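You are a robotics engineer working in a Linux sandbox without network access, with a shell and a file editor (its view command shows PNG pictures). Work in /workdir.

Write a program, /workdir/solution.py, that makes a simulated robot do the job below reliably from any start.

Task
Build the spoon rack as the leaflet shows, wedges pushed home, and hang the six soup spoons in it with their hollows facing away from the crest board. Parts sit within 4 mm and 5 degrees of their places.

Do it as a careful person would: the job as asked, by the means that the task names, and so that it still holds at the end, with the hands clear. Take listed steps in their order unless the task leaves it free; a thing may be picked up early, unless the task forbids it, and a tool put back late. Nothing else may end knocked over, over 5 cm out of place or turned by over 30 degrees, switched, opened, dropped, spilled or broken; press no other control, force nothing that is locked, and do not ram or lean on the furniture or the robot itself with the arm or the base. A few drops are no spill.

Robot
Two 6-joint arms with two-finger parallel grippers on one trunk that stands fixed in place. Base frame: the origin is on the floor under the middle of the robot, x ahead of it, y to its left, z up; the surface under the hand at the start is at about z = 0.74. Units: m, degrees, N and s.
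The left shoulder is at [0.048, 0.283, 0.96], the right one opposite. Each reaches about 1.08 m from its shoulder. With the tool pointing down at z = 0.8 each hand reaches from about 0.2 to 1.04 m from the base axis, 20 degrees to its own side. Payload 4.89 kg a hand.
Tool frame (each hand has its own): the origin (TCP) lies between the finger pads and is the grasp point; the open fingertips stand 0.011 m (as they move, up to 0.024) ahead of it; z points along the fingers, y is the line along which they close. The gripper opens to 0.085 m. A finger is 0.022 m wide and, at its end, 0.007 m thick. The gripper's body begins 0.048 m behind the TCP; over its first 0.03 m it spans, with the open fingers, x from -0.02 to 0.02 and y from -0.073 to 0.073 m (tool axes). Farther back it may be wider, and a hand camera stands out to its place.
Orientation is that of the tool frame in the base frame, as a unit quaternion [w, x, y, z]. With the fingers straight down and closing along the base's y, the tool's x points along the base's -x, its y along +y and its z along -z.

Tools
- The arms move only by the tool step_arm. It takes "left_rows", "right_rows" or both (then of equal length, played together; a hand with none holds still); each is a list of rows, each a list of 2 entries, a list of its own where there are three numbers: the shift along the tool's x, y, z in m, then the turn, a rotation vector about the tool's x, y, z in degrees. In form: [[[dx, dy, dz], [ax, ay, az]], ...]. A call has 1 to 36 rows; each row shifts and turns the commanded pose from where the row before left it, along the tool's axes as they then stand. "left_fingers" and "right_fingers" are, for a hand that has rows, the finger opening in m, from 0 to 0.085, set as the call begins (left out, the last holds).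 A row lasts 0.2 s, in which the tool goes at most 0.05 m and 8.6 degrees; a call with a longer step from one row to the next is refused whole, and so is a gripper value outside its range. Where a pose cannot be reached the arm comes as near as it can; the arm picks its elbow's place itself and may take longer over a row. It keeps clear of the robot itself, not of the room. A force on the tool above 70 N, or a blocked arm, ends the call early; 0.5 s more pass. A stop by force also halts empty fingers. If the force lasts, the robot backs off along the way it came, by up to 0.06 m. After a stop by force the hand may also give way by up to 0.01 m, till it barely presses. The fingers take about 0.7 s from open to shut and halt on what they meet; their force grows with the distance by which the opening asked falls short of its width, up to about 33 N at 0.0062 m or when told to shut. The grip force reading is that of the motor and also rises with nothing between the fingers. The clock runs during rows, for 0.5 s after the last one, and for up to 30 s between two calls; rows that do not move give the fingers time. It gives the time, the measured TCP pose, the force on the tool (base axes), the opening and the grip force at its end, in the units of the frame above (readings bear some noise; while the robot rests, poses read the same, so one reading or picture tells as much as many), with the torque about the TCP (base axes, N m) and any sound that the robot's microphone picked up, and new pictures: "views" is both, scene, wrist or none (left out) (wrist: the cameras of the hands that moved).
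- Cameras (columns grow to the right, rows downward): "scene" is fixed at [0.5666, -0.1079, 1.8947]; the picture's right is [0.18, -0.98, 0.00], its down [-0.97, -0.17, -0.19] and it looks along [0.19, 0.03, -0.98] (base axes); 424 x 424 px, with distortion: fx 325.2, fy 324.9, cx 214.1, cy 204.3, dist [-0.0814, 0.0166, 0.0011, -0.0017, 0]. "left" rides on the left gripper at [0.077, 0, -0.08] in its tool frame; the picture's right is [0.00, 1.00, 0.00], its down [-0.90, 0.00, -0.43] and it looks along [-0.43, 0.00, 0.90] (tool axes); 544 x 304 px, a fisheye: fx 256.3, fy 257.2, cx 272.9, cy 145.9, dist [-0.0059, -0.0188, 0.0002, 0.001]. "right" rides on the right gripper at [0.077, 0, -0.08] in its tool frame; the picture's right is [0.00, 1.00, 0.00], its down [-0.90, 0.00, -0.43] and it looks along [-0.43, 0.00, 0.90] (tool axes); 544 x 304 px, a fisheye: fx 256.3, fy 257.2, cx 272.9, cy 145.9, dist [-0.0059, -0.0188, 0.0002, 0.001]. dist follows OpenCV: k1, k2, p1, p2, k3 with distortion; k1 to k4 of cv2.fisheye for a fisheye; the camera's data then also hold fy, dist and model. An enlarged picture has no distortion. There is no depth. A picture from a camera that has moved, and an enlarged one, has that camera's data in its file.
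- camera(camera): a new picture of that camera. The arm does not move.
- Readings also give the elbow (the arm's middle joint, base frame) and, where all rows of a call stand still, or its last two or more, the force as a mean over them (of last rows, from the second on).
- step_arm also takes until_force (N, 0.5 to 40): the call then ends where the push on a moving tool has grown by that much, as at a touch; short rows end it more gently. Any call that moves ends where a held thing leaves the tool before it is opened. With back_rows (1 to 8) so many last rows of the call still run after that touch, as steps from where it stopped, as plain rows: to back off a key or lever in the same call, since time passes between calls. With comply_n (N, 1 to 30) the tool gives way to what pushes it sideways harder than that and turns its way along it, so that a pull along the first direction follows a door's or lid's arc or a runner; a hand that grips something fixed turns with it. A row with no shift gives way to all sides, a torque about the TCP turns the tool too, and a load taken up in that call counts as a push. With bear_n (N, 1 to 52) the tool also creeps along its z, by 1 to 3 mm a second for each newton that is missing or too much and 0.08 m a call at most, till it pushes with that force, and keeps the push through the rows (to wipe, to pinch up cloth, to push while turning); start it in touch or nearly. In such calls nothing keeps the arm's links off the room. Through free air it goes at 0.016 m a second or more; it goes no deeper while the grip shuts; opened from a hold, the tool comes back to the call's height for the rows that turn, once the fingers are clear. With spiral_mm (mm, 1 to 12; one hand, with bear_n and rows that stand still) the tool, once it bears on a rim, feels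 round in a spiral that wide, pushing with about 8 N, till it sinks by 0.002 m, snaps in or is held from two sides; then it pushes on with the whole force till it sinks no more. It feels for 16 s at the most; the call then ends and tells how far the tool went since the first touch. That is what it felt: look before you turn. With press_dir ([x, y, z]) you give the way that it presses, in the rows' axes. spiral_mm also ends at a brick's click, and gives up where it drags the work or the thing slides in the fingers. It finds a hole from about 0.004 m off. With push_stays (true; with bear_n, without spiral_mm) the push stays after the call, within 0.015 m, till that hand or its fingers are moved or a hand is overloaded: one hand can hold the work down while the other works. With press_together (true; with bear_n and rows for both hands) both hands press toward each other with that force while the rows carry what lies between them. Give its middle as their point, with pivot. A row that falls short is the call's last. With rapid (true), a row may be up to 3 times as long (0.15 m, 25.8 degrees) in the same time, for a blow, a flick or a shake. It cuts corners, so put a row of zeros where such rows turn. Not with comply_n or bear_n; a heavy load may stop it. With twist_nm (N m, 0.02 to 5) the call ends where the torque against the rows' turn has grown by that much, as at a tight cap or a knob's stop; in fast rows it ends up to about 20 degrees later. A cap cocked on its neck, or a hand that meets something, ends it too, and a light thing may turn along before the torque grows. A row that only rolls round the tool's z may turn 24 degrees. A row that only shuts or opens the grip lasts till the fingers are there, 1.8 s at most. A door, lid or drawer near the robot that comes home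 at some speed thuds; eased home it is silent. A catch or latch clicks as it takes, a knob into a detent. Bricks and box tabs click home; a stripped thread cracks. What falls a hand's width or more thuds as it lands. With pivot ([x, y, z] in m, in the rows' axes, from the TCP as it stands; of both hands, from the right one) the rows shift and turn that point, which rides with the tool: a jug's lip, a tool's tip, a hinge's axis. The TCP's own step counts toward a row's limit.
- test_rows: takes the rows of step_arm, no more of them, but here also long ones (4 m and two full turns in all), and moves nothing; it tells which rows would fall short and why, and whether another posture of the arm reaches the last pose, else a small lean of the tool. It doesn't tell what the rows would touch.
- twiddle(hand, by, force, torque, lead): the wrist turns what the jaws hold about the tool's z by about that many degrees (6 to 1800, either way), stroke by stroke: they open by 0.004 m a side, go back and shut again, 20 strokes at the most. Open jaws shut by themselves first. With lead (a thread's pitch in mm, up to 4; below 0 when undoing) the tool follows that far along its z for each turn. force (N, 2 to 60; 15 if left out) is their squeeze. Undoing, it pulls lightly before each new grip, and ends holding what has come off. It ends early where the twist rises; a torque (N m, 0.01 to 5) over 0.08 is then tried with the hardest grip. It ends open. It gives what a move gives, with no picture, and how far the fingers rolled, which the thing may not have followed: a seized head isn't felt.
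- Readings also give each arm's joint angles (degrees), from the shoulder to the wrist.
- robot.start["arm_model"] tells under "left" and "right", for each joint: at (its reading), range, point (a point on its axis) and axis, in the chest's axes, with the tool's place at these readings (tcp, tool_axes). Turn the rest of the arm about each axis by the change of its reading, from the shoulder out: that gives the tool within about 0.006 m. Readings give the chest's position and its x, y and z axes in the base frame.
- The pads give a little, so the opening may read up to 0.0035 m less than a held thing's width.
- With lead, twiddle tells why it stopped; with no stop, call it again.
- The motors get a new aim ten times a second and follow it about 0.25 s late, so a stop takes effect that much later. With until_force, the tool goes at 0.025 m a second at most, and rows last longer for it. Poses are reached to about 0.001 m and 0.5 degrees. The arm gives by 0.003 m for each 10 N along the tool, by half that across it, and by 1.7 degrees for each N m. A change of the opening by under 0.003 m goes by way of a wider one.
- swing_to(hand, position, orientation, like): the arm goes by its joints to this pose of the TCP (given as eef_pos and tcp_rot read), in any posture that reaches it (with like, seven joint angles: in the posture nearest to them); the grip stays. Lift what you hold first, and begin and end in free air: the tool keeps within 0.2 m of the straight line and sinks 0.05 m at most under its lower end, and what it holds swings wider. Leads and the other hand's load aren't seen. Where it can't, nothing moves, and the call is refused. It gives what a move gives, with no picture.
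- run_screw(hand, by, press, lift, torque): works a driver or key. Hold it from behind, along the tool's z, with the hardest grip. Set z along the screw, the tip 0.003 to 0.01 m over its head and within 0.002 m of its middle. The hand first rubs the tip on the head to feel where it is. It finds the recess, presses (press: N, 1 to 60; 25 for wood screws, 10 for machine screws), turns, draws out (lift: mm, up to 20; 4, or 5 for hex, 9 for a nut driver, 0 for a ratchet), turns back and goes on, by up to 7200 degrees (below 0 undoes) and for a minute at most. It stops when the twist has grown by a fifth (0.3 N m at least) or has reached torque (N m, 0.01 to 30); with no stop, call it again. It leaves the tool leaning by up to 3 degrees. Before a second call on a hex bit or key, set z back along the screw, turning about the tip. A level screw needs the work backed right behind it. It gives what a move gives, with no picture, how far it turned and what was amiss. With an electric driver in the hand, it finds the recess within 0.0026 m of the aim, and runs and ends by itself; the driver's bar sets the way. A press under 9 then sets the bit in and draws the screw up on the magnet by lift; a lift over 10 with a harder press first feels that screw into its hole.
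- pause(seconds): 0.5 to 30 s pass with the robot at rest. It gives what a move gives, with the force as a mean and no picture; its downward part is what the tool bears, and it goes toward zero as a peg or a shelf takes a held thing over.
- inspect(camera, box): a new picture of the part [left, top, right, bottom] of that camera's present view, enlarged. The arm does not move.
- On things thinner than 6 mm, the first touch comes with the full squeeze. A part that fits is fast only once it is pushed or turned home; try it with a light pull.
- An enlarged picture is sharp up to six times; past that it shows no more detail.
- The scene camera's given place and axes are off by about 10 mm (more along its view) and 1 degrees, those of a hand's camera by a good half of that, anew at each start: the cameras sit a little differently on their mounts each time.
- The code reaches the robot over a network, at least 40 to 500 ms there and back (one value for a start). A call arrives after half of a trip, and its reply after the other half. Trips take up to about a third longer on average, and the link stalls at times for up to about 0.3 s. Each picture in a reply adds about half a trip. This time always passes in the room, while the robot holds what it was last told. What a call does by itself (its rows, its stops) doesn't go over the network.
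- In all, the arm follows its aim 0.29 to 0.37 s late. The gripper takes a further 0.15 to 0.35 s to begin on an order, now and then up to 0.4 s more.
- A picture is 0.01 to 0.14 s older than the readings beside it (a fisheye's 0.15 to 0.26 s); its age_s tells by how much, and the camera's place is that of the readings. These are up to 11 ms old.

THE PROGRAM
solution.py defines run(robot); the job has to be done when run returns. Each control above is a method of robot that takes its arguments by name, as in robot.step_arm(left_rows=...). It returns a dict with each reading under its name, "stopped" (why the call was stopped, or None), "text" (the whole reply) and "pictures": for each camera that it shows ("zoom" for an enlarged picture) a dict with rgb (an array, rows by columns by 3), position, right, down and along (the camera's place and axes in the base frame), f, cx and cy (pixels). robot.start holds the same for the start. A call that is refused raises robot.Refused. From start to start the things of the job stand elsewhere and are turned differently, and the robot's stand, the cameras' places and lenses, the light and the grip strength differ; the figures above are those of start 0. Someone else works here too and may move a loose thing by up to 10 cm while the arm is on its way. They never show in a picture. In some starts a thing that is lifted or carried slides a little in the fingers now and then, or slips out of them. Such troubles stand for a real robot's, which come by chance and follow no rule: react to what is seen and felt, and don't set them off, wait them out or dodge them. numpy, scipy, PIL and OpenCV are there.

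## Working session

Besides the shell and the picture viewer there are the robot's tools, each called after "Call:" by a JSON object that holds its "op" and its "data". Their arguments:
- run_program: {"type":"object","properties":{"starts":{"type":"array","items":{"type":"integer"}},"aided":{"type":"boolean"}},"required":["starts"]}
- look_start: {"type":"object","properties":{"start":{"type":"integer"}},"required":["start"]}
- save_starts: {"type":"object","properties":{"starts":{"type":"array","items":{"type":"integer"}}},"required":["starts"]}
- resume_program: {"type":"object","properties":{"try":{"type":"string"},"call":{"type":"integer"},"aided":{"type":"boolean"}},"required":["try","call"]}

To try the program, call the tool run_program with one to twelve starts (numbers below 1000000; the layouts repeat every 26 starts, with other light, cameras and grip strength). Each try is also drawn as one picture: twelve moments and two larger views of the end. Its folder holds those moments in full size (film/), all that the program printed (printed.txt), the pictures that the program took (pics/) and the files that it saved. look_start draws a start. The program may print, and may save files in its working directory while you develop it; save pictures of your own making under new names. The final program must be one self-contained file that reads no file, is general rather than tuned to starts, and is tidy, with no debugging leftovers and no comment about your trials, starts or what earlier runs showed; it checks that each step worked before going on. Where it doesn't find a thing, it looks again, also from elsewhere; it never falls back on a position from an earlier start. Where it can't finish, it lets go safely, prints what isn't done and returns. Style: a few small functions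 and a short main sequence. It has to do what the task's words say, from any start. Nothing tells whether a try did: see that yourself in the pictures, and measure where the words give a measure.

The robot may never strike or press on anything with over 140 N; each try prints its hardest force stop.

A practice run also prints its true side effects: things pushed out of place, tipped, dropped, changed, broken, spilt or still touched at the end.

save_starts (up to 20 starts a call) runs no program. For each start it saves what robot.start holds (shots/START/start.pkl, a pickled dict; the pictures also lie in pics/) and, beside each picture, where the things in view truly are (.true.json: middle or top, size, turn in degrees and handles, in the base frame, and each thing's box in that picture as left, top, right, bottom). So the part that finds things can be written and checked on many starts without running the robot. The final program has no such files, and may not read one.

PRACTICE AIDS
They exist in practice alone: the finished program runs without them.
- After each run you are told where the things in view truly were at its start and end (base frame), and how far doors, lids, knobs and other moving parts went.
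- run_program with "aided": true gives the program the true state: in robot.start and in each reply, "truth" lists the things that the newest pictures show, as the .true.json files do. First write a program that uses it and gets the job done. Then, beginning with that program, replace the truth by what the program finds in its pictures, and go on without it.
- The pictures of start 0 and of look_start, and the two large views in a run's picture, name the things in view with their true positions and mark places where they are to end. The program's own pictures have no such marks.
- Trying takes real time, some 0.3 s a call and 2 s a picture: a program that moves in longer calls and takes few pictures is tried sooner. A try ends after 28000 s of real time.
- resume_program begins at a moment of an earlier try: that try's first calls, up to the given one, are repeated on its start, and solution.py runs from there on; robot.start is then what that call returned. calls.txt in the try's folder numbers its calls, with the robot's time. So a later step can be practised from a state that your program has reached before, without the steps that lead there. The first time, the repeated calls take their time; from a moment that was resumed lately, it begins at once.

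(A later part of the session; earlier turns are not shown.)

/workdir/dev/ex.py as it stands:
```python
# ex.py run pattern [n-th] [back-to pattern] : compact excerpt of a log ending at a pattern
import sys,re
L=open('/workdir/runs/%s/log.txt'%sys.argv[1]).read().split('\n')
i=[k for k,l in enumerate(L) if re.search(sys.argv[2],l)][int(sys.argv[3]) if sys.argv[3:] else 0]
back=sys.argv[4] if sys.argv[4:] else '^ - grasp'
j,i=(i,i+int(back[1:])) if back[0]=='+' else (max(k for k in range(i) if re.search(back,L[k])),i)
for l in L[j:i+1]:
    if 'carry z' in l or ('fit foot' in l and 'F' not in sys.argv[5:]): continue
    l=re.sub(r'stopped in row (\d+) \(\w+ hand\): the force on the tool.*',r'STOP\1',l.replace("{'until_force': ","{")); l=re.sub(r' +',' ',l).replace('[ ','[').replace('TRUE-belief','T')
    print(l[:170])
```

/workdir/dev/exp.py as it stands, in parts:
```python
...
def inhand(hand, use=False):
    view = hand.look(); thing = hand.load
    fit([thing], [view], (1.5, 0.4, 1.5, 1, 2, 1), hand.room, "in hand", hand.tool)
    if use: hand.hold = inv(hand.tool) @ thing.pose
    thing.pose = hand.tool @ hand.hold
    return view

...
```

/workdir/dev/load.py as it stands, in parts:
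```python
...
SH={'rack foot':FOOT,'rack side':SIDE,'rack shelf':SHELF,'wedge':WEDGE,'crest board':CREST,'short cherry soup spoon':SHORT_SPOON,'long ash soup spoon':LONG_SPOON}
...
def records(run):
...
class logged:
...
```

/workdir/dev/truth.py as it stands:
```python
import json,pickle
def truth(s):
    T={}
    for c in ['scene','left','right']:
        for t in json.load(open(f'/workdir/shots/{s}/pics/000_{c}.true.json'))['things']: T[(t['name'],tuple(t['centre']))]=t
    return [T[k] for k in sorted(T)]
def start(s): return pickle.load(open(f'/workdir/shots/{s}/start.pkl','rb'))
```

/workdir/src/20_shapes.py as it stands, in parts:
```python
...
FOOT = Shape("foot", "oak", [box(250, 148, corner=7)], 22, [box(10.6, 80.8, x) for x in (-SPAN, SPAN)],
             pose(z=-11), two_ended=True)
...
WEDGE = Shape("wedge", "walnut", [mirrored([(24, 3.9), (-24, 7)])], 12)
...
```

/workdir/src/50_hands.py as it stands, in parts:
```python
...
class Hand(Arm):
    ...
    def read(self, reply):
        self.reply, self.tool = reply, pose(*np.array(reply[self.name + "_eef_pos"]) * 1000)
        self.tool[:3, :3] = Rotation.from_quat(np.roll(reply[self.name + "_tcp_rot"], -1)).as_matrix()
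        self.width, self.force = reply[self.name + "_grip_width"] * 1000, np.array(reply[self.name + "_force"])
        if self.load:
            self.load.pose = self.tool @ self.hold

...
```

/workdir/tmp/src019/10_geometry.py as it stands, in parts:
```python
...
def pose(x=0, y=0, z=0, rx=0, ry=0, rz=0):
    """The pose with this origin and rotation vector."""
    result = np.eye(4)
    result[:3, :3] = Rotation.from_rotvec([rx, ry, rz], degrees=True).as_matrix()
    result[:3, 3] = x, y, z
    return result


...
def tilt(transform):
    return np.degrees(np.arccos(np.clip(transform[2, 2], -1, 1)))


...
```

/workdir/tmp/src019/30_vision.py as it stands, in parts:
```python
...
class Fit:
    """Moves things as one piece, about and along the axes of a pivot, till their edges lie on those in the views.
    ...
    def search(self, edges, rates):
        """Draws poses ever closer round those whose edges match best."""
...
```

```bash
cd /workdir; for a in "40 0" "47 0" "47 1" "50 0" "50 1"; do set -- $a; echo "--- $a"; python3 dev/ex.py 020_start$1 "get hold of the short" $2 | cut -c1-200; done
```

```text
--- 40 0
 - grasp short cherry spoon right w15 at[87 0 -2] lean16 tw0 bank0 cam[-1. 0.] cost 4.6 to [744.6 119.5 166.8] #498 cpu374
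 r #499 t1529 n17 open 24.0 at [917.5 -475.1 818.1] err [-0.9 -0.5 0.3] 0.3 F [-0.2 -0.4 0.6] w24.7 
 fit short cherry spoon [133] sup 0.75 seen 104 [-0.1 -0.2 0. -0. -0.2 -0. ] T [-0.5 -0.1 -0.8] yaw -0.2 tilt 7/7 roll -4 afloat -0.1
 fit short cherry spoon [131, 132, 133] sup 0.69 seen 360 [-0. -0. -0.5 -0.1 -0. 0. ] T [-0.3 -0.2 -0.2] yaw -0.2 tilt 7/7 roll -4 afloat -0.5
 fit short cherry spoon [131, 132, 133] sup 0.55 seen 361 [-0.1 0. 0. 0. -0. 0.1] T [-0.2 -0.4 5. ] yaw -0.3 tilt 7/0 roll -0 afloat -2.0
 r #501 t1534 n7 {5} at [922. -478. 793.3] err [0.4 0.1 1.8] 0.3 F [0. 0.1 -0.4] w24.7 
 r #502 t1535 n1 {5} at [921.9 -477.9 792.5] err [0.9 0.4 1.7] 0.4 F [0.1 0.1 -0.5] w24.7 
 r #503 t1537 n5 {5} at [922.2 -479.5 778. ] err [-0.3 0.9 1. ] 0.4 F [-0.6 -0.4 0.5] w24.7 
 r #504 t1538 n1 {5} at [922.8 -479.7 778.6] err [-0.2 1.5 1.1] 0.1 F [0. 1. -0.3] w24.7 
 r #505 t1540 n1 open 0.0 at [922.9 -479.9 778.8] err [-0.1 1.3 1.3] 0.1 F [0.4 0. 0.4] w0.1 
 r #506 t1541 n1 open 24.0 at [922.9 -479.9 778.8] err [-0.1 1.3 1.3] 0.1 F [0.8 0.3 0.3] w23.9 
 r #507 t1543 n4 at [918.5 -475. 816.4] err [-0.3 0.4 -0.4] 0.1 F [0.4 -0.1 0.2] w23.9 
!! TROUBLE the fingers did not get hold of the short cherry spoon
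--- 47 0
 - grasp short cherry spoon right w15 at[87 0 -3] lean12 tw0 bank0 cam[1. 0.] cost 3.9 to [763.3 -186.2 174.7] #441 cpu360
 r #442 t1418 n16 open 27.0 at [912. -421.9 821.7] err [-0.6 -0.4 0. ] 0.2 F [-0.2 -0.1 -0.1] w26.8 
 fit short cherry spoon [128] sup 0.60 seen 101 [0.9 0.6 -0.1 0.3 0.1 -0.2] T [0.6 -0.6 -0.9] yaw 0.5 tilt 13/17 roll -14 afloat -0.1
 fit short cherry spoon [126, 127, 128] sup 0.66 seen 347 [-0. 0.4 -1.3 1. 0.3 -0. ] T [0.2 0.2 0.3] yaw 0.4 tilt 13/16 roll -14 afloat -1.0
 r #444 t1422 n7 {5} at [919.5 -423.2 796.1] err [0.1 0.7 0.1] 0.2 F [0.2 -0.1 -0.6] w26.8 
 r #445 t1424 n1 {5} at [919.2 -424.3 796.1] err [-0. 0.4 0.1] 0.2 F [0.6 -0.1 0.1] w26.8 
 r #446 t1425 n5 {5} at [922.6 -425.2 782.3] err [0.5 1.1 -0.1] 0.3 F [-0.3 -0.4 0.7] w26.8 
 r #447 t1427 n1 open 0.0 at [922.8 -424.7 785.3] err [0.7 1.6 2.9] 0.4 F [0.2 0.9 6.2] w0.0 
 r #448 t1429 n1 open 27.0 at [922.8 -424.8 785.4] err [0.7 1.5 3. ] 0.5 F [0.4 -0.3 -0.3] w26.5 
 r #449 t1431 n4 at [914.4 -421.4 820.6] err [0.6 0.3 -0.6] 0.4 F [1.4 0.2 -0.2] w26.5 
!! TROUBLE the fingers did not get hold of the short cherry spoon
--- 47 1
 - grasp short cherry spoon right w15 at[87 0 -3] lean12 tw0 bank0 cam[-1. 0.] cost 4.4 to [710.7 127.5 116.5] #487 cpu416
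 r #488 t1580 n6 open 27.0 at [935.2 -425.8 821.8] err [-0.7 0.9 -0.3] 0.1 F [0.1 0.6 -1.3] w26.5 
 fit short cherry spoon [147] sup 0.63 seen 105 [-0.9 0.2 0.1 -0. -0.4 0.5] T [0.1 -0. -0.5] yaw -0.3 tilt 12/14 roll -11 afloat -0.4
 fit short cherry spoon [145, 146, 147] sup 0.64 seen 335 [-0.2 0.2 -0.8 0.4 -0.2 0.3] T [-0.7 -0.5 0.2] yaw 0.0 tilt 12/14 roll -11 afloat -1.0
 r #490 t1584 n7 {5} at [939.1 -431.4 796.2] err [0.6 0. -0.6] 0.4 F [-0.4 -0.2 -0.1] w26.5 
 r #491 t1585 n1 {5} at [938.3 -431.3 796.3] err [0.5 0. -1. ] 0.2 F [-0.5 -0.7 0.8] w26.5 
 r #492 t1587 n5 {5} at [940. -434. 782.6] err [1. -0.4 -1. ] 0.2 F [-0.8 -0.9 -0.9] w26.5 
 r #493 t1589 n1 open 0.0 at [940.7 -433.8 786.5] err [1.7 -0.2 2.9] 0.1 F [0.2 -0.1 5.6] w0.0 
 r #494 t1591 n1 open 27.0 at [940.6 -433.8 786.7] err [1.6 -0.2 3.1] 0.2 F [0.3 -0.5 -0.2] w26.9 
 r #495 t1593 n4 at [935.9 -428.1 822.3] err [0.4 -1. -0.6] 0.2 F [0.1 0.5 -0.7] w26.9 
!! TROUBLE the fingers did not get hold of the short cherry spoon
--- 50 0
 - grasp short cherry spoon right w15 at[83 0 2] lean40 tw25 bank0 cam[1. 0.] cost 5.4 to [725. 147.2 -131.9] #663 cpu491
 r #664 t1903 n29 open 39.7 at [846.4 -223.7 818.3] err [-1.1 1.9 1.1] 0.1 F [-0.6 0.6 0.4] w39.7 
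 fit short cherry spoon [184] sup 0.69 seen 70 [0.3 0.5 -0.1 -0.2 -0.3 -0.1] T [-0.2 1.1 -1.1] yaw -0.0 tilt 41/39 roll 38 afloat 0.1
 fit short cherry spoon [182, 183, 184] sup 0.74 seen 334 [0.1 0.1 0. -0.1 0. -0. ] T [-0.2 0.7 -0.9] yaw -0.2 tilt 41/39 roll 38 afloat 0.1
 r #666 t1907 n7 {5} at [863.1 -228.8 793.5] err [1.3 0.3 -1.2] 0.2 F [-0.2 -0.4 1.2] w39.7 
 r #667 t1908 n1 {5} at [862.1 -229.1 794.8] err [1.6 -0.3 -1.2] 0.3 F [0.5 -0.4 0.6] w39.7 
 r #668 t1909 n1 {5} at [860.7 -228.5 795.5] err [0.6 -0.1 -0.8] 0.4 F [-0.7 0.1 0. ] w39.7 
 r #669 t1911 n5 {5} at [867.8 -230.3 783.7] err [0.2 -0.5 -0.9] 0.4 F [-0.1 0.3 -0.2] w39.7 
 r #670 t1912 n1 {5} at [869.7 -229.8 783.7] err [1. -0.5 -0.8] 0.4 F [-0.3 -0.2 -0.8] w39.7 
 r #671 t1912 n1 {5} at [868.5 -230.2 783.8] err [0.4 -0.9 -0.6] 0.3 F [-0.8 -0.4 0.1] w39.7 
 r #672 t1914 n1 open 0.0 at [868.6 -230.2 783.8] err [0.5 -0.9 -0.6] 0.3 F [-0.7 -0.8 -0.7] w0.0 
 r #673 t1916 n1 open 39.7 at [868.6 -230.2 783.9] err [0.5 -0.9 -0.5] 0.3 F [0.2 0.5 -0.2] w40.0 
 r #674 t1918 n4 at [847.5 -225.6 817.7] err [0.8 -0.4 -0.3] 0.4 F [-0.1 -1.3 -0.4] w40.0 
!! TROUBLE the fingers did not get hold of the short cherry spoon
--- 50 1
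 - grasp short cherry spoon right w15 at[87 0 -3] lean12 tw25 bank0 cam[-1. 0.] cost 4.9 to [709.9 161.5 -123. ] #742 cpu591
 r #743 t2162 n8 open 39.7 at [902.2 -272.8 819.7] err [0.3 -0.9 0.6] 0.2 F [0.7 -0.1 -0.2] w40.0 
 fit short cherry spoon [213] sup 0.72 seen 134 [-0.3 -0.2 0.1 -0.1 -0.3 -0.1] T [0.4 -0.4 -0.4] yaw 0.3 tilt 8/7 roll 1 afloat -0.2
 fit short cherry spoon [211, 212, 213] sup 0.65 seen 397 [-0.1 -0. -0.1 -0.1 0. -0.1] T [0.3 -0.2 -0.2] yaw 0.2 tilt 8/7 roll 1 afloat -0.0
 r #745 t2166 n7 {5} at [900.6 -269.4 793.1] err [0.2 -0. -0.1] 0.2 F [-0.8 0.2 -0.2] w40.0 
 r #746 t2168 n5 {5} at [900.2 -267.7 778.4] err [0.4 0.6 -0.9] 0.2 F [-0.6 -0.1 0.2] w40.0 
 r #747 t2169 n1 {5} at [899.6 -269.2 779.4] err [0. -0. -0.6] 0.2 F [-0.4 -0.1 -0.1] w40.0 
 r #748 t2170 n1 open 0.0 at [899.6 -269.2 779.5] err [0. -0. -0.5] 0.3 F [-0.2 -0.2 -0.3] w0.0 
 r #749 t2172 n1 open 39.7 at [899.6 -269.1 778.4] err [0. 0.1 -1.6] 0.3 F [-0.3 -0.2 0.6] w40.2 
 r #750 t2174 n4 at [902.5 -272.5 818.4] err [1.1 0.1 -1.5] 0.3 F [0. 0. 0.] w40.2 
!! TROUBLE the fingers did not get hold of the short cherry spoon
```

```bash
cd /workdir; cat > tmp/h2.py <<'E'
import glob,re,sys
rows=[]
for d in sorted(glob.glob('/workdir/runs/019_start*')+glob.glob('/workdir/runs/020_start*')):
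    L=open(d+'/log.txt').read().split('\n')
    for i,l in enumerate(L):
        m=re.match(r' - grasp (long|short).*(left|right) w(\d+) at\[([^\]]*)\] lean(\d+) tw(\d+) bank(\S+).*to (seat)?',l)
        if not m or m.group(8): continue
        w=F=None; out='ok'; tl=''
        for k in L[i+1:i+60]:
            if k.startswith((' - grasp',' - locate','== fill')): break
            if 'tilt' in k and not tl: tl=re.search(r'tilt (\S+)',k).group(1)
            if 'open 0.0' in k and w is None: w=float(re.search(r' w(\d+\.\d)',k).group(1)); F=re.search(r'F \[([^\]]*)\]',k).group(1).split()[2]
            if k.startswith('!!'): out=k[10:].replace('cherry spoon','')[:30]; break
        x,_,z=m.group(4).split()
        rows.append((m.group(1),int(m.group(3)),int(x),int(z),'l'+m.group(5),'tw'+m.group(6),'b'+m.group(7),tl,w,F,out,d[-11:]))
for r in sorted(rows,key=lambda r:(r[0],r[1],r[8] or 0)): print(*r)
E
python3 tmp/h2.py
```

```text
long 15 99 -3 l12 tw0 b0 6/5 14.2 -0.6 ok 019_start39
long 16 134 1 l33 tw0 b0 0/1 15.6 0.9 ok 019_start28
long 16 137 3 l48 tw0 b0 0/0 15.9 0.2 ok 019_start32
long 16 126 1 l33 tw0 b0 0/0 16.0 -0.3 ok 020_start45
long 16 128 -1 l24 tw0 b0 0/1 16.1 0.2 ok 019_start29
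long 16 122 -7 l130 tw0 b0 178/179 16.3 -0.3 ok 020_start49
long 16 126 1 l32 tw0 b0 0/0 16.4 0.3 ok 020_start59
long 18 66 3 l45 tw25 b0 40/39 0.0 0.2  the fingers did not get hold  019_start39
long 18 64 4 l52 tw25 b0 0/0 16.1 1.7 ok 020_start50
long 25 36 4 l52 tw25 b0 0/0 22.8 0.3 ok 020_start46
long 25 39 2 l40 tw25 b0 0/0 23.1 2.4 ok 019_start29
long 25 39 2 l40 tw25 b0 0/0 23.7 2.3 ok 020_start55
long 25 49 2 l40 tw25 b0 0/0 23.9 1.1 ok 020_start38
long 25 46 -5 l0 tw0 b0 8/8 24.7 0.4 ok 019_start27
long 25 46 -1 l24 tw25 b0 1/1 24.9 0.9 ok 020_start47
long 25 48 -1 l20 tw0 b0 21/18 25.1 0.4 ok 019_start32
long 25 48 1 l32 tw25 b0 0/0 25.2 0.5 ok 020_start37
long 25 43 -3 l12 tw25 b0 0/1 25.2 -0.2 ok 020_start46
short 15 87 -3 l12 tw0 b0 13/17 0.0 6.2  the fingers did not get hold  020_start47
short 15 87 -3 l12 tw0 b0 12/14 0.0 5.6  the fingers did not get hold  020_start47
short 15 83 2 l40 tw25 b0 41/39 0.0 -0.7  the fingers did not get hold  020_start50
short 15 87 -3 l12 tw25 b0 8/7 0.0 -0.3  the fingers did not get hold  020_start50
short 15 87 -2 l16 tw0 b0 7/7 0.1 0.4  the fingers did not get hold  020_start40
short 15 87 -2 l16 tw25 b0 8/8 12.8 3.8  the short  slipped out of the 020_start45
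short 15 86 -1 l24 tw25 b0 0/0 12.9 2.6 ok 019_start28
short 15 86 -1 l24 tw0 b0 13/12 14.3 1.2 ok 019_start30
short 15 87 -2 l16 tw0 b0 0/1 14.6 -0.7  the short  slipped out of the 019_start36
short 15 89 -2 l16 tw0 b0 0/1 14.8 0.3 ok 020_start47
short 15 87 -2 l16 tw0 b0 7/6 14.9 0.3 ok 020_start40
short 15 81 3 l48 tw25 b0 0/0 14.9 3.2 ok 020_start49
short 15 88 -5 l0 tw0 b0 7/7 15.7 -0.9  the short  slipped out of the 020_start50
short 15 92 1 l33 tw45 b0 0/0 15.9 1.8 ok 019_start36
short 17 68 4 l52 tw25 b0 0/0 13.5 2.2 ok 020_start46
short 17 58 -1 l24 tw25 b0 0/0 13.6 2.2 ok 019_start32
short 17 58 -1 l24 tw0 b0 3/4 13.6 -0.3 ok 020_start45
short 17 56 1 l32 tw25 b-12 16/14 13.7 0.9  the short  slipped out of the 020_start47
short 17 56 1 l32 tw25 b0 0/0 13.8 3.1 ok 020_start43
short 17 59 -2 l16 tw0 b0 0/0 14.1 2.6  the short  slipped out of the 020_start43
short 17 59 -2 l16 tw0 b-12 38/38 14.2 2. ok 020_start37
short 17 65 2 l40 tw25 b0 0/0 14.4 1.8 ok 019_start33
short 17 65 2 l40 tw25 b0 0/0 14.4 1.3 ok 020_start40
short 17 65 2 l40 tw25 b0 0/0 14.7 2. ok 020_start59
short 17 65 2 l40 tw25 b0 0/0 15.1 0.8 ok 019_start26
short 17 64 1 l32 tw25 b0 0/0 15.1 0.7 ok 020_start34
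short 17 61 -2 l16 tw25 b0 0/0 15.5 2.5 ok 020_start55
short 17 62 -1 l24 tw0 b0 5/5 15.6 0. ok 020_start37
short 17 61 1 l16 tw0 b0 30/29 16.2 -0.8 ok 019_start35
short 17 62 -1 l24 tw0 b0 28/24 16.3 -0.3 ok 019_start39
short 17 59 -3 l12 tw0 b0 0/0 16.5 -0.2 ok 019_start30
short 17 61 -2 l16 tw0 b0 0/0 16.6 -0.7 ok 019_start35
short 17 61 -2 l16 tw0 b0 0/1 16.9 0.1  the short  slipped out of the 020_start46
short 24 33 -3 l12 tw57 b0 0/0 0.0 21.6  the fingers did not get hold  019_start29
short 24 35 -3 l12 tw57 b0 0/0 0.0 20.2  the fingers did not get hold  019_start29
short 24 33 -3 l12 tw57 b0 0/0 0.1 21.9  the fingers did not get hold  019_start29
short 24 35 -3 l12 tw57 b0 0/0 0.2 19.4  the fingers did not get hold  019_start29
short 24 29 2 l40 tw0 b0 6/8 20.6 4.2  the short  slipped out of the 020_start50
short 24 41 6 l48 tw25 b0 0/0 22.1 0.4 ok 020_start50
short 25 33 -5 l0 tw0 b0 0/0 24.4 0.1 ok 019_start26
short 25 33 -5 l0 tw0 b0 0/0 24.4 0.1 ok 019_start32
short 25 38 2 l40 tw0 b0 0/0 24.5 -0.6 ok 020_start46
short 25 33 -5 l0 tw0 b0 0/0 24.6 0.7 ok 020_start43
short 25 33 -3 l10 tw0 b0 0/0 24.7 0.4 ok 019_start41
short 25 33 -5 l0 tw0 b0 0/0 24.7 0.3 ok 020_start59
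short 25 33 -5 l0 tw0 b0 0/0 24.8 -0.5 ok 019_start33
short 25 33 -3 l10 tw0 b0 16/16 24.8 0.3 ok 019_start36
short 25 33 -5 l0 tw0 b0 0/2 24.8 0.5 ok 020_start40
short 25 33 -5 l0 tw0 b0 0/0 24.9 1.1 ok 019_start33
short 25 35 -1 l20 tw0 b0 22/22 24.9 -0.2 ok 020_start34
short 25 33 -5 l0 tw0 b0 0/0 24.9 -0.5 ok 020_start37
short 25 33 -5 l0 tw0 b0 0/0 24.9 0.3 ok 020_start45
short 25 33 -5 l0 tw0 b0 0/0 24.9 -0.3 ok 020_start45
short 25 33 -5 l0 tw0 b0 0/0 24.9 0.5 ok 020_start46
short 25 33 -3 l10 tw0 b0 0/0 24.9 0. ok 020_start55
short 25 33 -5 l0 tw0 b0 0/0 25.0 -0.8 ok 020_start50
short 25 33 -5 l0 tw0 b0 0/0 25.0 0.3 ok 020_start59
short 25 33 -5 l0 tw0 b0 0/0 25.1 1.  the short  slipped out of the 020_start46
short 25 33 -5 l0 tw0 b0 0/0 25.1 0.9 ok 020_start49
short 25 33 -3 l10 tw0 b0 0/0 25.5 0. ok 019_start29
```

```bash
cd /workdir; export OMP_NUM_THREADS=1 OPENBLAS_NUM_THREADS=1; cat > tmp/h3.py <<'E'
# collect in-hand views at pecks (spoons, wedges) with truth
exec(open('/workdir/dev/load.py').read())
import re
out=[]
for d in sorted(glob.glob('/workdir/runs/020_start*')+glob.glob('/workdir/runs/019_start*')):
    L=open(d+'/log.txt').read().split('\n'); R=records(d[14:])
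    for i,l in enumerate(L):
        if l.startswith(' - peck') and re.search('fit (long|short|wedge)',L[i+1]):
            k=int(re.search(r'\[(\d+)\]',L[i+1]).group(1)); r=dict(R[k]); r['run']=d[14:]; r['k']=k; r['peck']=l.split()[2:4]
            r['next']=next((x[:12] for x in L[i+1:] if x.startswith((' - peck',' - verify',' - push','!!'))),''); out.append(r)
pickle.dump(out,open('/workdir/tmp/inhand.pkl','wb')); print(len(out))
E
python3 tmp/h3.py; cat > tmp/h4.py <<'E'
exec(open('/workdir/dev/load.py').read())
V=logged.__new__(logged); V.R=pickle.load(open('/workdir/tmp/inhand.pkl','rb')); V.C={}
def err(thing,v,site):
    t=min((t for t in v.truth if SH.get(t['name']) is thing.shape),key=lambda t:norm(np.array(t['centre'])*1000-thing.centre))
    c=(np.array(t['centre'])*1000-thing.centre)@site[:3,:3]; dt=t['tilt']-tilt(thing.pose)
    return c[1]+np.radians(dt)*thing.shape.radius*0.93,c[0],c[2],dt
def strategies(thing,v):
    start=thing.pose; others=[t for t in v.things if t is not thing]; res={'none':start}
    for name,spread in dict(old=(2,.4,2,1.5,2.5,1.5),wide=(5,.6,5,2,9,2),a=(.3,.3,.3,1,2.5,1),b=(.1,.3,.1,1,4,1)).items():
        thing.pose=start; f=Fit([thing],[v],spread,others,v.tool@pose(z=20*(len(name)==1))); res[name]=thing.pose; res[name+'_s']=f.support
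    return res
rows={}
for i in range(len(V)):
    r=V.R[i]; name=r['poses'][r['load']][0]
    if name=='wedge': continue
    v=V[i]; thing=next(t for t in v.things if np.allclose(t.pose,r['poses'][r['load']][1])); site=next(t for t in v.things if t.shape is FOOT).pose
    res=strategies(thing,v); e={}
    for n in ('none','old','wide','a','b'): thing.pose=res[n]; e[n]=err(thing,v,site)
    first=r['peck']==['0','0']
    rows.setdefault((name[:5],first),[]).append([e[n][0] for n in e])
    if abs(e['none'][0])>3 or 'peck' in r['next']: print(r['run'][-11:],r['k'],name[:5],r['peck'],r['next'][3:7],'dt %.0f'%e['none'][3],' '.join('%s %.1f(%.2f)'%(n,e[n][0],res.get(n+'_s',0)) for n in e))
    V.C.clear()
for k,a in rows.items(): a=np.array(a); print(k,len(a),'mean',a.mean(0),'sd',a.std(0),'>2.5',(abs(a)>2.5).mean(0))
E
python3 tmp/h4.py
```

```text
317
019_start26 132 short ['0', '0'] peck dt -0 none -0.3(0.00) old 4.7(0.82) wide 6.6(0.81) a -0.3(0.75) b -0.9(0.79)
019_start26 133 short ['2', '0'] peck dt 3 none 5.9(0.00) old 6.9(0.84) wide 8.0(0.85) a 6.1(0.79) b 5.9(0.81)
019_start26 134 short ['-2', '0'] peck dt 3 none 5.6(0.00) old 6.4(0.81) wide 6.6(0.81) a 5.8(0.86) b 5.7(0.86)
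019_start26 135 short ['0.0', '1.4'] peck dt 3 none 7.1(0.00) old 7.5(0.82) wide 7.6(0.82) a 7.0(0.79) b 7.0(0.80)
019_start26 136 short ['-0.0', '-1.4'] peck dt 4 none 8.1(0.00) old 8.0(0.84) wide 7.9(0.84) a 8.1(0.82) b 8.1(0.76)
019_start26 137 short ['0.0', '2.8'] peck dt 4 none 8.0(0.00) old 8.1(0.79) wide 8.0(0.82) a 7.9(0.79) b 7.9(0.81)
019_start26 138 short ['-0.0', '-2.8'] peck dt 4 none 7.8(0.00) old 8.4(0.80) wide 8.4(0.80) a 8.0(0.83) b 7.9(0.79)
019_start26 139 short ['4', '0'] peck dt 4 none 7.9(0.00) old 7.0(0.84) wide 7.0(0.80) a 7.9(0.86) b 7.9(0.81)
019_start26 140 short ['-4', '0'] veri dt 4 none 6.8(0.00) old 7.3(0.84) wide 7.3(0.89) a 6.7(0.87) b 6.8(0.85)
019_start30 193 short ['0', '0'] peck dt -0 none -0.3(0.00) old 2.1(0.78) wide 4.0(0.77) a 0.7(0.69) b 0.5(0.72)
019_start30 194 short ['2', '0'] peck dt 2 none 2.3(0.00) old 3.1(0.81) wide 4.1(0.74) a 2.5(0.79) b 2.3(0.81)
019_start31 139 long  ['0', '0'] peck dt 0 none -0.4(0.00) old -1.6(0.73) wide -3.2(0.76) a 1.6(0.63) b 2.2(0.60)
019_start31 164 short ['0', '0'] peck dt 0 none -0.0(0.00) old 3.8(0.79) wide 4.8(0.69) a 3.9(0.62) b 4.5(0.64)
019_start31 165 short ['2', '0'] peck dt 2 none 4.0(0.00) old 3.7(0.71) wide 3.4(0.72) a 4.1(0.68) b 4.1(0.70)
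019_start31 166 short ['-2', '0'] veri dt 2 none 4.4(0.00) old 3.2(0.68) wide 3.2(0.69) a 4.2(0.69) b 4.3(0.71)
019_start32 159 short ['0', '0'] peck dt -0 none -0.5(0.00) old 4.1(0.76) wide 6.0(0.78) a -0.4(0.70) b -0.8(0.62)
019_start32 160 short ['2', '0'] peck dt 3 none 5.5(0.00) old 5.3(0.77) wide 5.9(0.75) a 5.4(0.75) b 5.4(0.77)
019_start32 161 short ['-2', '0'] veri dt 3 none 4.4(0.00) old 4.6(0.70) wide 4.9(0.76) a 4.5(0.71) b 4.4(0.71)
019_start33 182 short ['0', '0'] peck dt -0 none -0.9(0.00) old 3.6(0.71) wide 8.9(0.77) a -0.9(0.63) b -1.1(0.64)
019_start33 183 short ['2', '0'] peck dt 2 none 3.9(0.00) old 3.7(0.72) wide 4.5(0.73) a 3.8(0.73) b 3.8(0.71)
019_start33 184 short ['-2', '0'] veri dt 2 none 3.8(0.00) old 4.2(0.71) wide 6.6(0.76) a 3.9(0.73) b 3.9(0.72)
019_start35 147 short ['0', '0'] peck dt 13 none 20.6(0.00) old 10.8(0.67) wide 5.3(0.80) a 13.8(0.69) b 13.7(0.67)
019_start35 148 short ['2', '0'] peck dt 4 none 4.9(0.00) old 4.1(0.69) wide 1.7(0.80) a 4.6(0.74) b 4.7(0.76)
019_start35 149 short ['-2', '0'] veri dt 4 none 4.6(0.00) old 2.9(0.76) wide 1.1(0.79) a 4.2(0.78) b 4.4(0.77)
019_start39 222 short ['0', '0'] peck dt -0 none -0.0(0.00) old 2.6(0.78) wide 4.6(0.84) a 1.4(0.79) b 1.2(0.79)
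019_start39 223 short ['2', '0'] peck dt 0 none 0.5(0.00) old 1.1(0.79) wide 0.4(0.85) a 1.0(0.77) b 1.2(0.77)
020_start34 146 short ['0', '0'] peck dt -0 none -0.0(0.00) old 3.4(0.79) wide 5.8(0.80) a 0.4(0.76) b 0.2(0.80)
020_start34 147 short ['2', '0'] peck dt 2 none 4.0(0.00) old 4.7(0.82) wide 5.7(0.86) a 4.1(0.79) b 4.0(0.80)
020_start34 148 short ['-2', '0'] veri dt 2 none 4.5(0.00) old 3.9(0.80) wide 3.4(0.82) a 4.3(0.78) b 4.2(0.80)
020_start38 124 long  ['0', '0'] peck dt -0 none 0.3(0.00) old -4.6(0.55) wide -5.8(0.68) a -2.2(0.57) b -2.5(0.56)
020_start38 125 long  ['2', '0'] veri dt -0 none -6.8(0.00) old -5.8(0.69) wide -5.2(0.74) a -6.4(0.66) b -6.7(0.63)
020_start38 146 short ['0', '0'] peck dt -0 none -0.8(0.00) old 3.9(0.72) wide 4.5(0.64) a -0.1(0.60) b -0.2(0.59)
020_start38 147 short ['2', '0'] peck dt 2 none 4.4(0.00) old 4.4(0.80) wide 3.2(0.72) a 4.3(0.74) b 4.3(0.76)
020_start38 148 short ['-2', '0'] veri dt 2 none 4.2(0.00) old 3.9(0.74) wide 3.8(0.76) a 4.2(0.79) b 4.2(0.77)
020_start38 154 short ['0', '0'] peck dt -0 none 0.0(0.00) old 5.0(0.70) wide 6.8(0.68) a 1.1(0.66) b 1.0(0.61)
020_start38 155 short ['2', '0'] peck dt 2 none 4.4(0.00) old 4.2(0.81) wide 2.9(0.76) a 4.2(0.77) b 4.5(0.75)
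020_start38 156 short ['-2', '0'] veri dt 3 none 5.0(0.00) old 4.2(0.70) wide 3.7(0.67) a 5.0(0.69) b 5.0(0.73)
020_start40 106 long  ['0', '0'] peck dt 0 none 0.3(0.00) old -2.4(0.70) wide -3.0(0.71) a 2.1(0.59) b 2.8(0.56)
020_start43 262 short ['0', '0'] peck dt 0 none 0.0(0.00) old 2.8(0.70) wide 3.4(0.79) a -0.0(0.75) b -0.3(0.72)
020_start43 263 short ['2', '0'] peck dt 2 none 2.7(0.00) old 4.4(0.73) wide 4.9(0.75) a 3.0(0.68) b 2.8(0.70)
020_start43 264 short ['-2', '0'] veri dt 2 none 3.4(0.00) old 3.8(0.72) wide 3.7(0.78) a 3.6(0.77) b 3.6(0.77)
020_start46 219 short ['0', '0'] peck dt -0 none 0.0(0.00) old 4.1(0.73) wide 6.1(0.76) a -2.6(0.50) b -3.1(0.53)
020_start46 220 short ['2', '0'] peck dt 2 none 3.8(0.00) old 4.0(0.74) wide 6.9(0.74) a 4.1(0.67) b 3.9(0.68)
020_start46 221 short ['-2', '0'] peck dt 3 none 3.5(0.00) old 4.7(0.77) wide 5.9(0.76) a 3.7(0.72) b 3.5(0.75)
020_start46 222 short ['0.0', '1.4'] peck dt 3 none 4.5(0.00) old 4.8(0.78) wide 5.0(0.74) a 4.5(0.74) b 4.5(0.74)
020_start46 223 short ['-0.0', '-1.4'] peck dt 3 none 4.5(0.00) old 4.9(0.79) wide 5.4(0.75) a 4.7(0.77) b 4.6(0.74)
020_start46 224 short ['0.0', '2.8'] peck dt 4 none 6.0(0.00) old 6.0(0.74) wide 6.1(0.77) a 5.9(0.76) b 5.9(0.71)
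020_start46 225 short ['-0.0', '-2.8'] peck dt 4 none 6.1(0.00) old 6.5(0.80) wide 6.8(0.76) a 6.1(0.81) b 6.0(0.74)
020_start46 226 short ['4', '0'] peck dt 4 none 6.1(0.00) old 6.4(0.75) wide 6.9(0.78) a 6.3(0.82) b 6.2(0.81)
020_start46 227 short ['-4', '0'] veri dt 4 none 6.6(0.00) old 6.4(0.80) wide 6.2(0.80) a 6.6(0.72) b 6.5(0.73)
020_start47 121 short ['0', '0'] peck dt -0 none 0.0(0.00) old 4.3(0.73) wide 5.3(0.71) a 0.6(0.66) b 0.5(0.64)
020_start47 122 short ['2', '0'] peck dt 2 none 4.5(0.00) old 6.0(0.81) wide 6.7(0.74) a 4.6(0.74) b 4.6(0.71)
020_start47 123 short ['-2', '0'] veri dt 3 none 5.3(0.00) old 5.7(0.83) wide 5.5(0.81) a 5.4(0.77) b 5.3(0.76)
020_start50 140 long  ['0', '0'] peck dt -0 none -0.7(0.00) old 0.9(0.73) wide 1.9(0.86) a -1.4(0.68) b -1.0(0.66)
020_start50 141 long  ['2', '0'] peck dt 7 none 2.7(0.00) old 3.9(0.75) wide 5.6(0.85) a 3.6(0.80) b 3.7(0.80)
020_start50 142 long  ['-2', '0'] peck dt 7 none 3.9(0.00) old 4.6(0.76) wide 4.3(0.82) a 4.3(0.75) b 2.8(0.75)
020_start50 143 long  ['0.0', '1.4'] peck dt 8 none 3.6(0.00) old 3.9(0.76) wide 4.4(0.84) a 3.2(0.83) b 3.6(0.77)
020_start50 144 long  ['-0.0', '-1.4'] peck dt 10 none 6.3(0.00) old 5.5(0.86) wide 6.7(0.84) a 5.8(0.85) b 5.7(0.82)
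020_start50 145 long  ['0.0', '2.8'] peck dt 10 none 5.5(0.00) old 5.8(0.82) wide 6.4(0.78) a 5.1(0.80) b 5.1(0.81)
020_start50 146 long  ['-0.0', '-2.8'] peck dt 11 none 6.8(0.00) old 6.7(0.77) wide 7.3(0.84) a 6.5(0.83) b 6.5(0.84)
020_start50 147 long  ['4', '0'] peck dt 11 none 6.2(0.00) old 6.8(0.84) wide 7.4(0.88) a 6.7(0.82) b 6.7(0.82)
020_start50 148 long  ['-4', '0'] peck dt 12 none 6.5(0.00) old 6.6(0.79) wide 7.4(0.82) a 6.5(0.84) b 6.3(0.81)
020_start50 149 long  ['6', '0'] peck dt 12 none 6.0(0.00) old 6.2(0.79) wide 7.3(0.83) a 5.9(0.84) b 5.9(0.86)
020_start50 150 long  ['-6', '0'] TROU dt 13 none 7.3(0.00) old 7.5(0.85) wide 7.9(0.85) a 7.3(0.85) b 7.2(0.87)
020_start55 188 short ['0', '0'] peck dt -0 none 0.7(0.00) old 4.3(0.72) wide 7.5(0.73) a 2.2(0.66) b 2.0(0.60)
020_start55 189 short ['2', '0'] peck dt 3 none 5.2(0.00) old 3.3(0.67) wide 1.0(0.66) a 5.2(0.64) b 5.2(0.66)
('long ', True) 70 mean [-0.2  -1.86 -2.83  0.59  1.13] sd [0.49 1.58 2.49 2.03 2.39] >2.5 [0.   0.47 0.74 0.16 0.31]
('short', True) 68 mean [0.02 2.36 3.96 0.42 0.21] sd [2.57 1.64 2.15 2.   2.1 ] >2.5 [0.03 0.41 0.76 0.09 0.09]
('short', False) 40 mean [4.78 4.88 4.93 4.82 4.79] sd [1.7  1.74 2.17 1.65 1.65] >2.5 [0.9  0.93 0.85 0.9  0.9 ]
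('long ', False) 13 mean [3.36 3.62 4.21 3.39 3.27] sd [4.22 4.12 4.34 4.1  4.15] >2.5 [0.92 0.92 0.92 0.85 0.92]
```

```bash
cd /workdir; export OMP_NUM_THREADS=1 OPENBLAS_NUM_THREADS=1; cat > tmp/h5.py <<'E'
exec(open('/workdir/dev/load.py').read())
V=logged.__new__(logged); V.R=pickle.load(open('/workdir/tmp/inhand.pkl','rb')); V.C={}
def err(thing,v,site):
    t=min((t for t in v.truth if SH.get(t['name']) is thing.shape),key=lambda t:norm(np.array(t['centre'])*1000-thing.centre))
    c=(np.array(t['centre'])*1000-thing.centre)@site[:3,:3]; dt=min(t['tilt'],180-t['tilt'] if thing.shape is WEDGE else 999)-tilt(thing.pose)
    return (c[1]+np.radians(dt)*thing.shape.radius*0.93 if thing.shape.bowl else norm(c)),dt
out=[]
for i in range(len(V)):
    r=V.R[i]; name=r['poses'][r['load']][0]
    if r['peck']!=['0','0']: continue
    v=V[i]; thing=next(t for t in v.things if np.allclose(t.pose,r['poses'][r['load']][1])); site=next(t for t in v.things if t.shape is FOOT).pose
    start=thing.pose; others=[t for t in v.things if t is not thing]; pad=v.tool@pose(z=17); row=[r['run'][-11:],r['k'],name[:5],*err(thing,v,site)]
    f=Fit([thing],[v],[.15]*6,others,pad); row+=[f.support,f.seen]
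    best=None
    for a in (0,-12,12,-28,28,-50,50):
        thing.pose=pad@pose(ry=a)@inv(pad)@start; f=Fit([thing],[v],(1,.3,1,1,6,1),others,pad)
        if best is None or f.support>best[0]: best=(f.support,f.seen,a+f.state[4],err(thing,v,site)[0])
    out.append(row+list(best)); V.C.clear()
pickle.dump(out,open('/workdir/tmp/h5.pkl','wb'))
for n in ('wedge','long ','short'):
    R=[r for r in out if r[2]==n]; good=[r for r in R if abs(r[3])<1.8 and abs(r[4])<3]
    print(n,len(R),len(good),'frozen',np.percentile([r[5] for r in good],[0,5,25,50]),'gain',np.percentile([r[7]-r[5] for r in good],[50,90,100]),'turn',np.percentile([abs(r[9]) for r in good],[50,90,100]))
    for r in R:
        if r not in good or r[5]<.45 or abs(r[9])>7: print('  ',*r[:3],'err %.1f dt %.0f | frozen %.2f/%.0f best %.2f/%.0f turn %.0f err %.1f'%tuple(r[3:]))
E
time python3 tmp/h5.py
```

```text
wedge 100 95 frozen [0.   0.38 0.59 0.71] gain [0.12 0.34 0.75] turn [ 1.69 11.72 22.78]
   019_start26 71 wedge err 0.8 dt -0 | frozen 0.00/0 best 0.65/19 turn -9 err 3.4
   019_start28 89 wedge err 1.3 dt -0 | frozen 0.96/12 best 0.89/9 turn 8 err 3.1
   019_start28 96 wedge err 0.5 dt -0 | frozen 0.58/24 best 0.75/28 turn -7 err 2.8
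   019_start28 102 wedge err 0.2 dt -0 | frozen 0.50/33 best 0.78/29 turn 15 err 6.1
   019_start29 76 wedge err 0.7 dt -0 | frozen 0.79/15 best 0.78/9 turn 8 err 3.4
   019_start29 85 wedge err 0.9 dt 88 | frozen 0.47/29 best 0.68/28 turn -8 err 3.6
   019_start30 59 wedge err 0.5 dt -0 | frozen 0.00/0 best 0.54/18 turn 15 err 5.8
   019_start30 95 wedge err 1.1 dt -0 | frozen 0.43/36 best 0.83/38 turn 1 err 0.5
   019_start31 64 wedge err 3.1 dt -0 | frozen 0.78/21 best 0.92/21 turn -0 err 3.2
   019_start33 89 wedge err 0.6 dt -0 | frozen 0.00/0 best 0.61/19 turn 14 err 5.6
   019_start39 127 wedge err 0.6 dt -0 | frozen 0.75/32 best 0.83/35 turn 23 err 8.8
   019_start39 136 wedge err 1.5 dt -0 | frozen 0.90/32 best 0.84/34 turn 22 err 6.9
   019_start41 78 wedge err 0.7 dt -0 | frozen 0.65/11 best 0.67/9 turn 9 err 3.3
   019_start41 84 wedge err 0.6 dt -0 | frozen 0.00/0 best 0.75/19 turn 13 err 5.5
   019_start41 102 wedge err 0.7 dt -0 | frozen 0.71/35 best 0.91/32 turn -11 err 4.5
   020_start34 92 wedge err 0.6 dt -0 | frozen 0.43/35 best 0.94/33 turn -1 err 0.6
   020_start34 99 wedge err 0.7 dt 0 | frozen 0.75/37 best 0.91/36 turn 22 err 7.6
   020_start37 63 wedge err 1.0 dt 0 | frozen 0.39/31 best 0.78/31 turn 1 err 0.3
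   020_start38 86 wedge err 0.9 dt -0 | frozen 0.56/24 best 0.68/29 turn -11 err 4.8
   020_start43 79 wedge err 15.8 dt 29 | frozen 0.34/31 best 0.58/26 turn 10 err 9.6
   020_start43 152 wedge err 24.3 dt 47 | frozen 0.34/34 best 0.47/27 turn 25 err 13.5
   020_start45 94 wedge err 0.8 dt -0 | frozen 0.75/33 best 0.92/28 turn -12 err 4.7
   020_start46 114 wedge err 0.8 dt -0 | frozen 0.73/35 best 0.89/35 turn -14 err 4.0
   020_start49 107 wedge err 3.2 dt 1 | frozen 0.56/36 best 0.95/37 turn 1 err 2.3
   020_start49 117 wedge err 0.5 dt 1 | frozen 0.77/15 best 0.88/8 turn 10 err 4.1
   020_start50 59 wedge err 0.5 dt -0 | frozen 0.38/31 best 0.92/34 turn 0 err 0.7
   020_start50 65 wedge err 0.4 dt -0 | frozen 0.80/31 best 0.94/32 turn -9 err 3.1
   020_start50 111 wedge err 0.5 dt -0 | frozen 0.67/30 best 0.83/33 turn -21 err 7.8
   020_start59 89 wedge err 0.5 dt -0 | frozen 0.37/31 best 0.86/35 turn 11 err 3.7
   020_start59 98 wedge err 0.8 dt -0 | frozen 0.58/30 best 0.81/35 turn -7 err 3.4
long  70 69 frozen [0.44 0.46 0.53 0.6 ] gain [0.14 0.22 0.3 ] turn [ 0.49  1.86 47.05]
   019_start26 126 long  err 0.3 dt 0 | frozen 0.59/110 best 0.73/71 turn -47 err -76.9
   019_start28 141 long  err 0.2 dt 0 | frozen 0.67/108 best 0.84/69 turn -41 err -66.9
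   019_start33 161 long  err 0.4 dt -0 | frozen 0.45/117 best 0.67/117 turn -0 err -1.3
   019_start36 165 long  err -0.5 dt -0 | frozen 0.44/110 best 0.70/110 turn 0 err -1.3
   020_start50 140 long  err -0.7 dt -0 | frozen 0.67/109 best 0.71/111 turn -15 err -25.2
   020_start50 161 long  err -0.1 dt -0 | frozen 0.45/105 best 0.75/105 turn -0 err -2.8
   020_start55 167 long  err -1.8 dt -1 | frozen 0.44/106 best 0.63/106 turn 1 err -1.6
short 68 65 frozen [0.4  0.52 0.64 0.69] gain [0.09 0.17 0.35] turn [1.39 2.28 3.17]
   019_start28 147 short err -2.4 dt -2 | frozen 0.60/97 best 0.82/97 turn 3 err 2.4
   019_start31 158 short err -2.6 dt -2 | frozen 0.57/86 best 0.83/86 turn 3 err 1.8
   019_start35 147 short err 20.6 dt 13 | frozen 0.43/97 best 0.76/96 turn -7 err 11.1
   020_start43 231 short err -0.5 dt -0 | frozen 0.43/98 best 0.70/97 turn -1 err -1.1
   020_start46 219 short err 0.0 dt -0 | frozen 0.40/93 best 0.75/96 turn 1 err 2.7
real	2m34.458s
user	2m34.354s
sys	0m0.312s
```

```bash
cd /workdir; export OMP_NUM_THREADS=1 OPENBLAS_NUM_THREADS=1; cat > tmp/h6.py <<'E'
exec(open('/workdir/tmp/h5.py').read().split('out=[]')[0])
out=[]
for i in range(len(V)):
    r=V.R[i]; name=r['poses'][r['load']][0]
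    if r['peck']!=['0','0']: continue
    v=V[i]; thing=next(t for t in v.things if np.allclose(t.pose,r['poses'][r['load']][1])); site=next(t for t in v.things if t.shape is FOOT).pose
    start=thing.pose; others=[t for t in v.things if t is not thing]; pad=v.tool@pose(z=17); row=[r['run'][-11:],r['k'],name[:5],*err(thing,v,site)]
    f=Fit([thing],[v],(.7,.4,.7,1,1.5 if thing.shape is WEDGE else 5,1),others,pad); row+=[f.support,f.seen,f.state[4]]
    if thing.shape.bowl:
        for a in (-12,-8,8,12):
            thing.pose=pad@pose(ry=a)@inv(pad)@start; f=Fit([thing],[v],(.7,.4,.7,1,5,1),others,pad); row+=[f.state[4],f.support]
    out.append(row); V.C.clear()
for n in ('wedge','long ','short'):
    R=[r for r in out if r[2]==n]; good=[r for r in R if abs(r[4])<3 and r[6]>20]
    print(n,len(R),len(good),'sup',np.percentile([r[5] for r in good],[0,2,5,25,50]),'turn',np.percentile([r[7] for r in good],[0,5,50,95,100]))
    if n!='wedge':
        A=np.array([r[8:] for r in good]); print(' synthetic turn pct', [np.percentile(A[:,k],[10,50,90]) for k in (0,2,4,6)], 'sup',np.median(A[:,1::2],0))
    for r in R:
        if abs(r[4])>=3 or r[5]<.52 and r[6]>20 or abs(r[7])>4: print('  ',*r[:3],'err %.1f dt %.0f | sup %.2f/%.0f turn %.1f'%tuple(r[3:8]))
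E
time python3 tmp/h6.py
```

```text
wedge 100 78 sup [0.52 0.61 0.63 0.75 0.82] turn [-1.36 -0.77  0.05  0.74  1.17]
   019_start29 85 wedge err 0.9 dt 88 | sup 0.63/29 turn -0.6
   020_start43 79 wedge err 15.8 dt 29 | sup 0.42/33 turn -1.9
   020_start43 152 wedge err 24.3 dt 47 | sup 0.37/30 turn -0.1
long  70 70 sup [0.57 0.58 0.59 0.64 0.69] turn [-4.68 -1.21  0.27  1.17  2.14]
 synthetic turn pct [array([ 4.94, 10.84, 12.4 ]), array([4.62, 7.81, 8.5 ]), array([-8.33, -7.46, -6.39]), array([-11.84, -11.34, -10.38])] sup [0.65 0.68 0.68 0.68]
   020_start49 154 long  err -0.9 dt 0 | sup 0.63/112 turn -4.7
short 68 67 sup [0.56 0.62 0.64 0.7  0.74] turn [-1.2  -0.28  0.86  2.42  2.68]
 synthetic turn pct [array([11.42, 12.33, 13.08]), array([7.65, 8.52, 9.3 ]), array([-7.62, -6.79, -4.98]), array([-11.4 , -10.46,  -8.21])] sup [0.73 0.73 0.74 0.74]
   019_start35 147 short err 20.6 dt 13 | sup 0.70/96 turn -6.5
real	1m33.889s
user	1m33.650s
sys	0m0.452s
```

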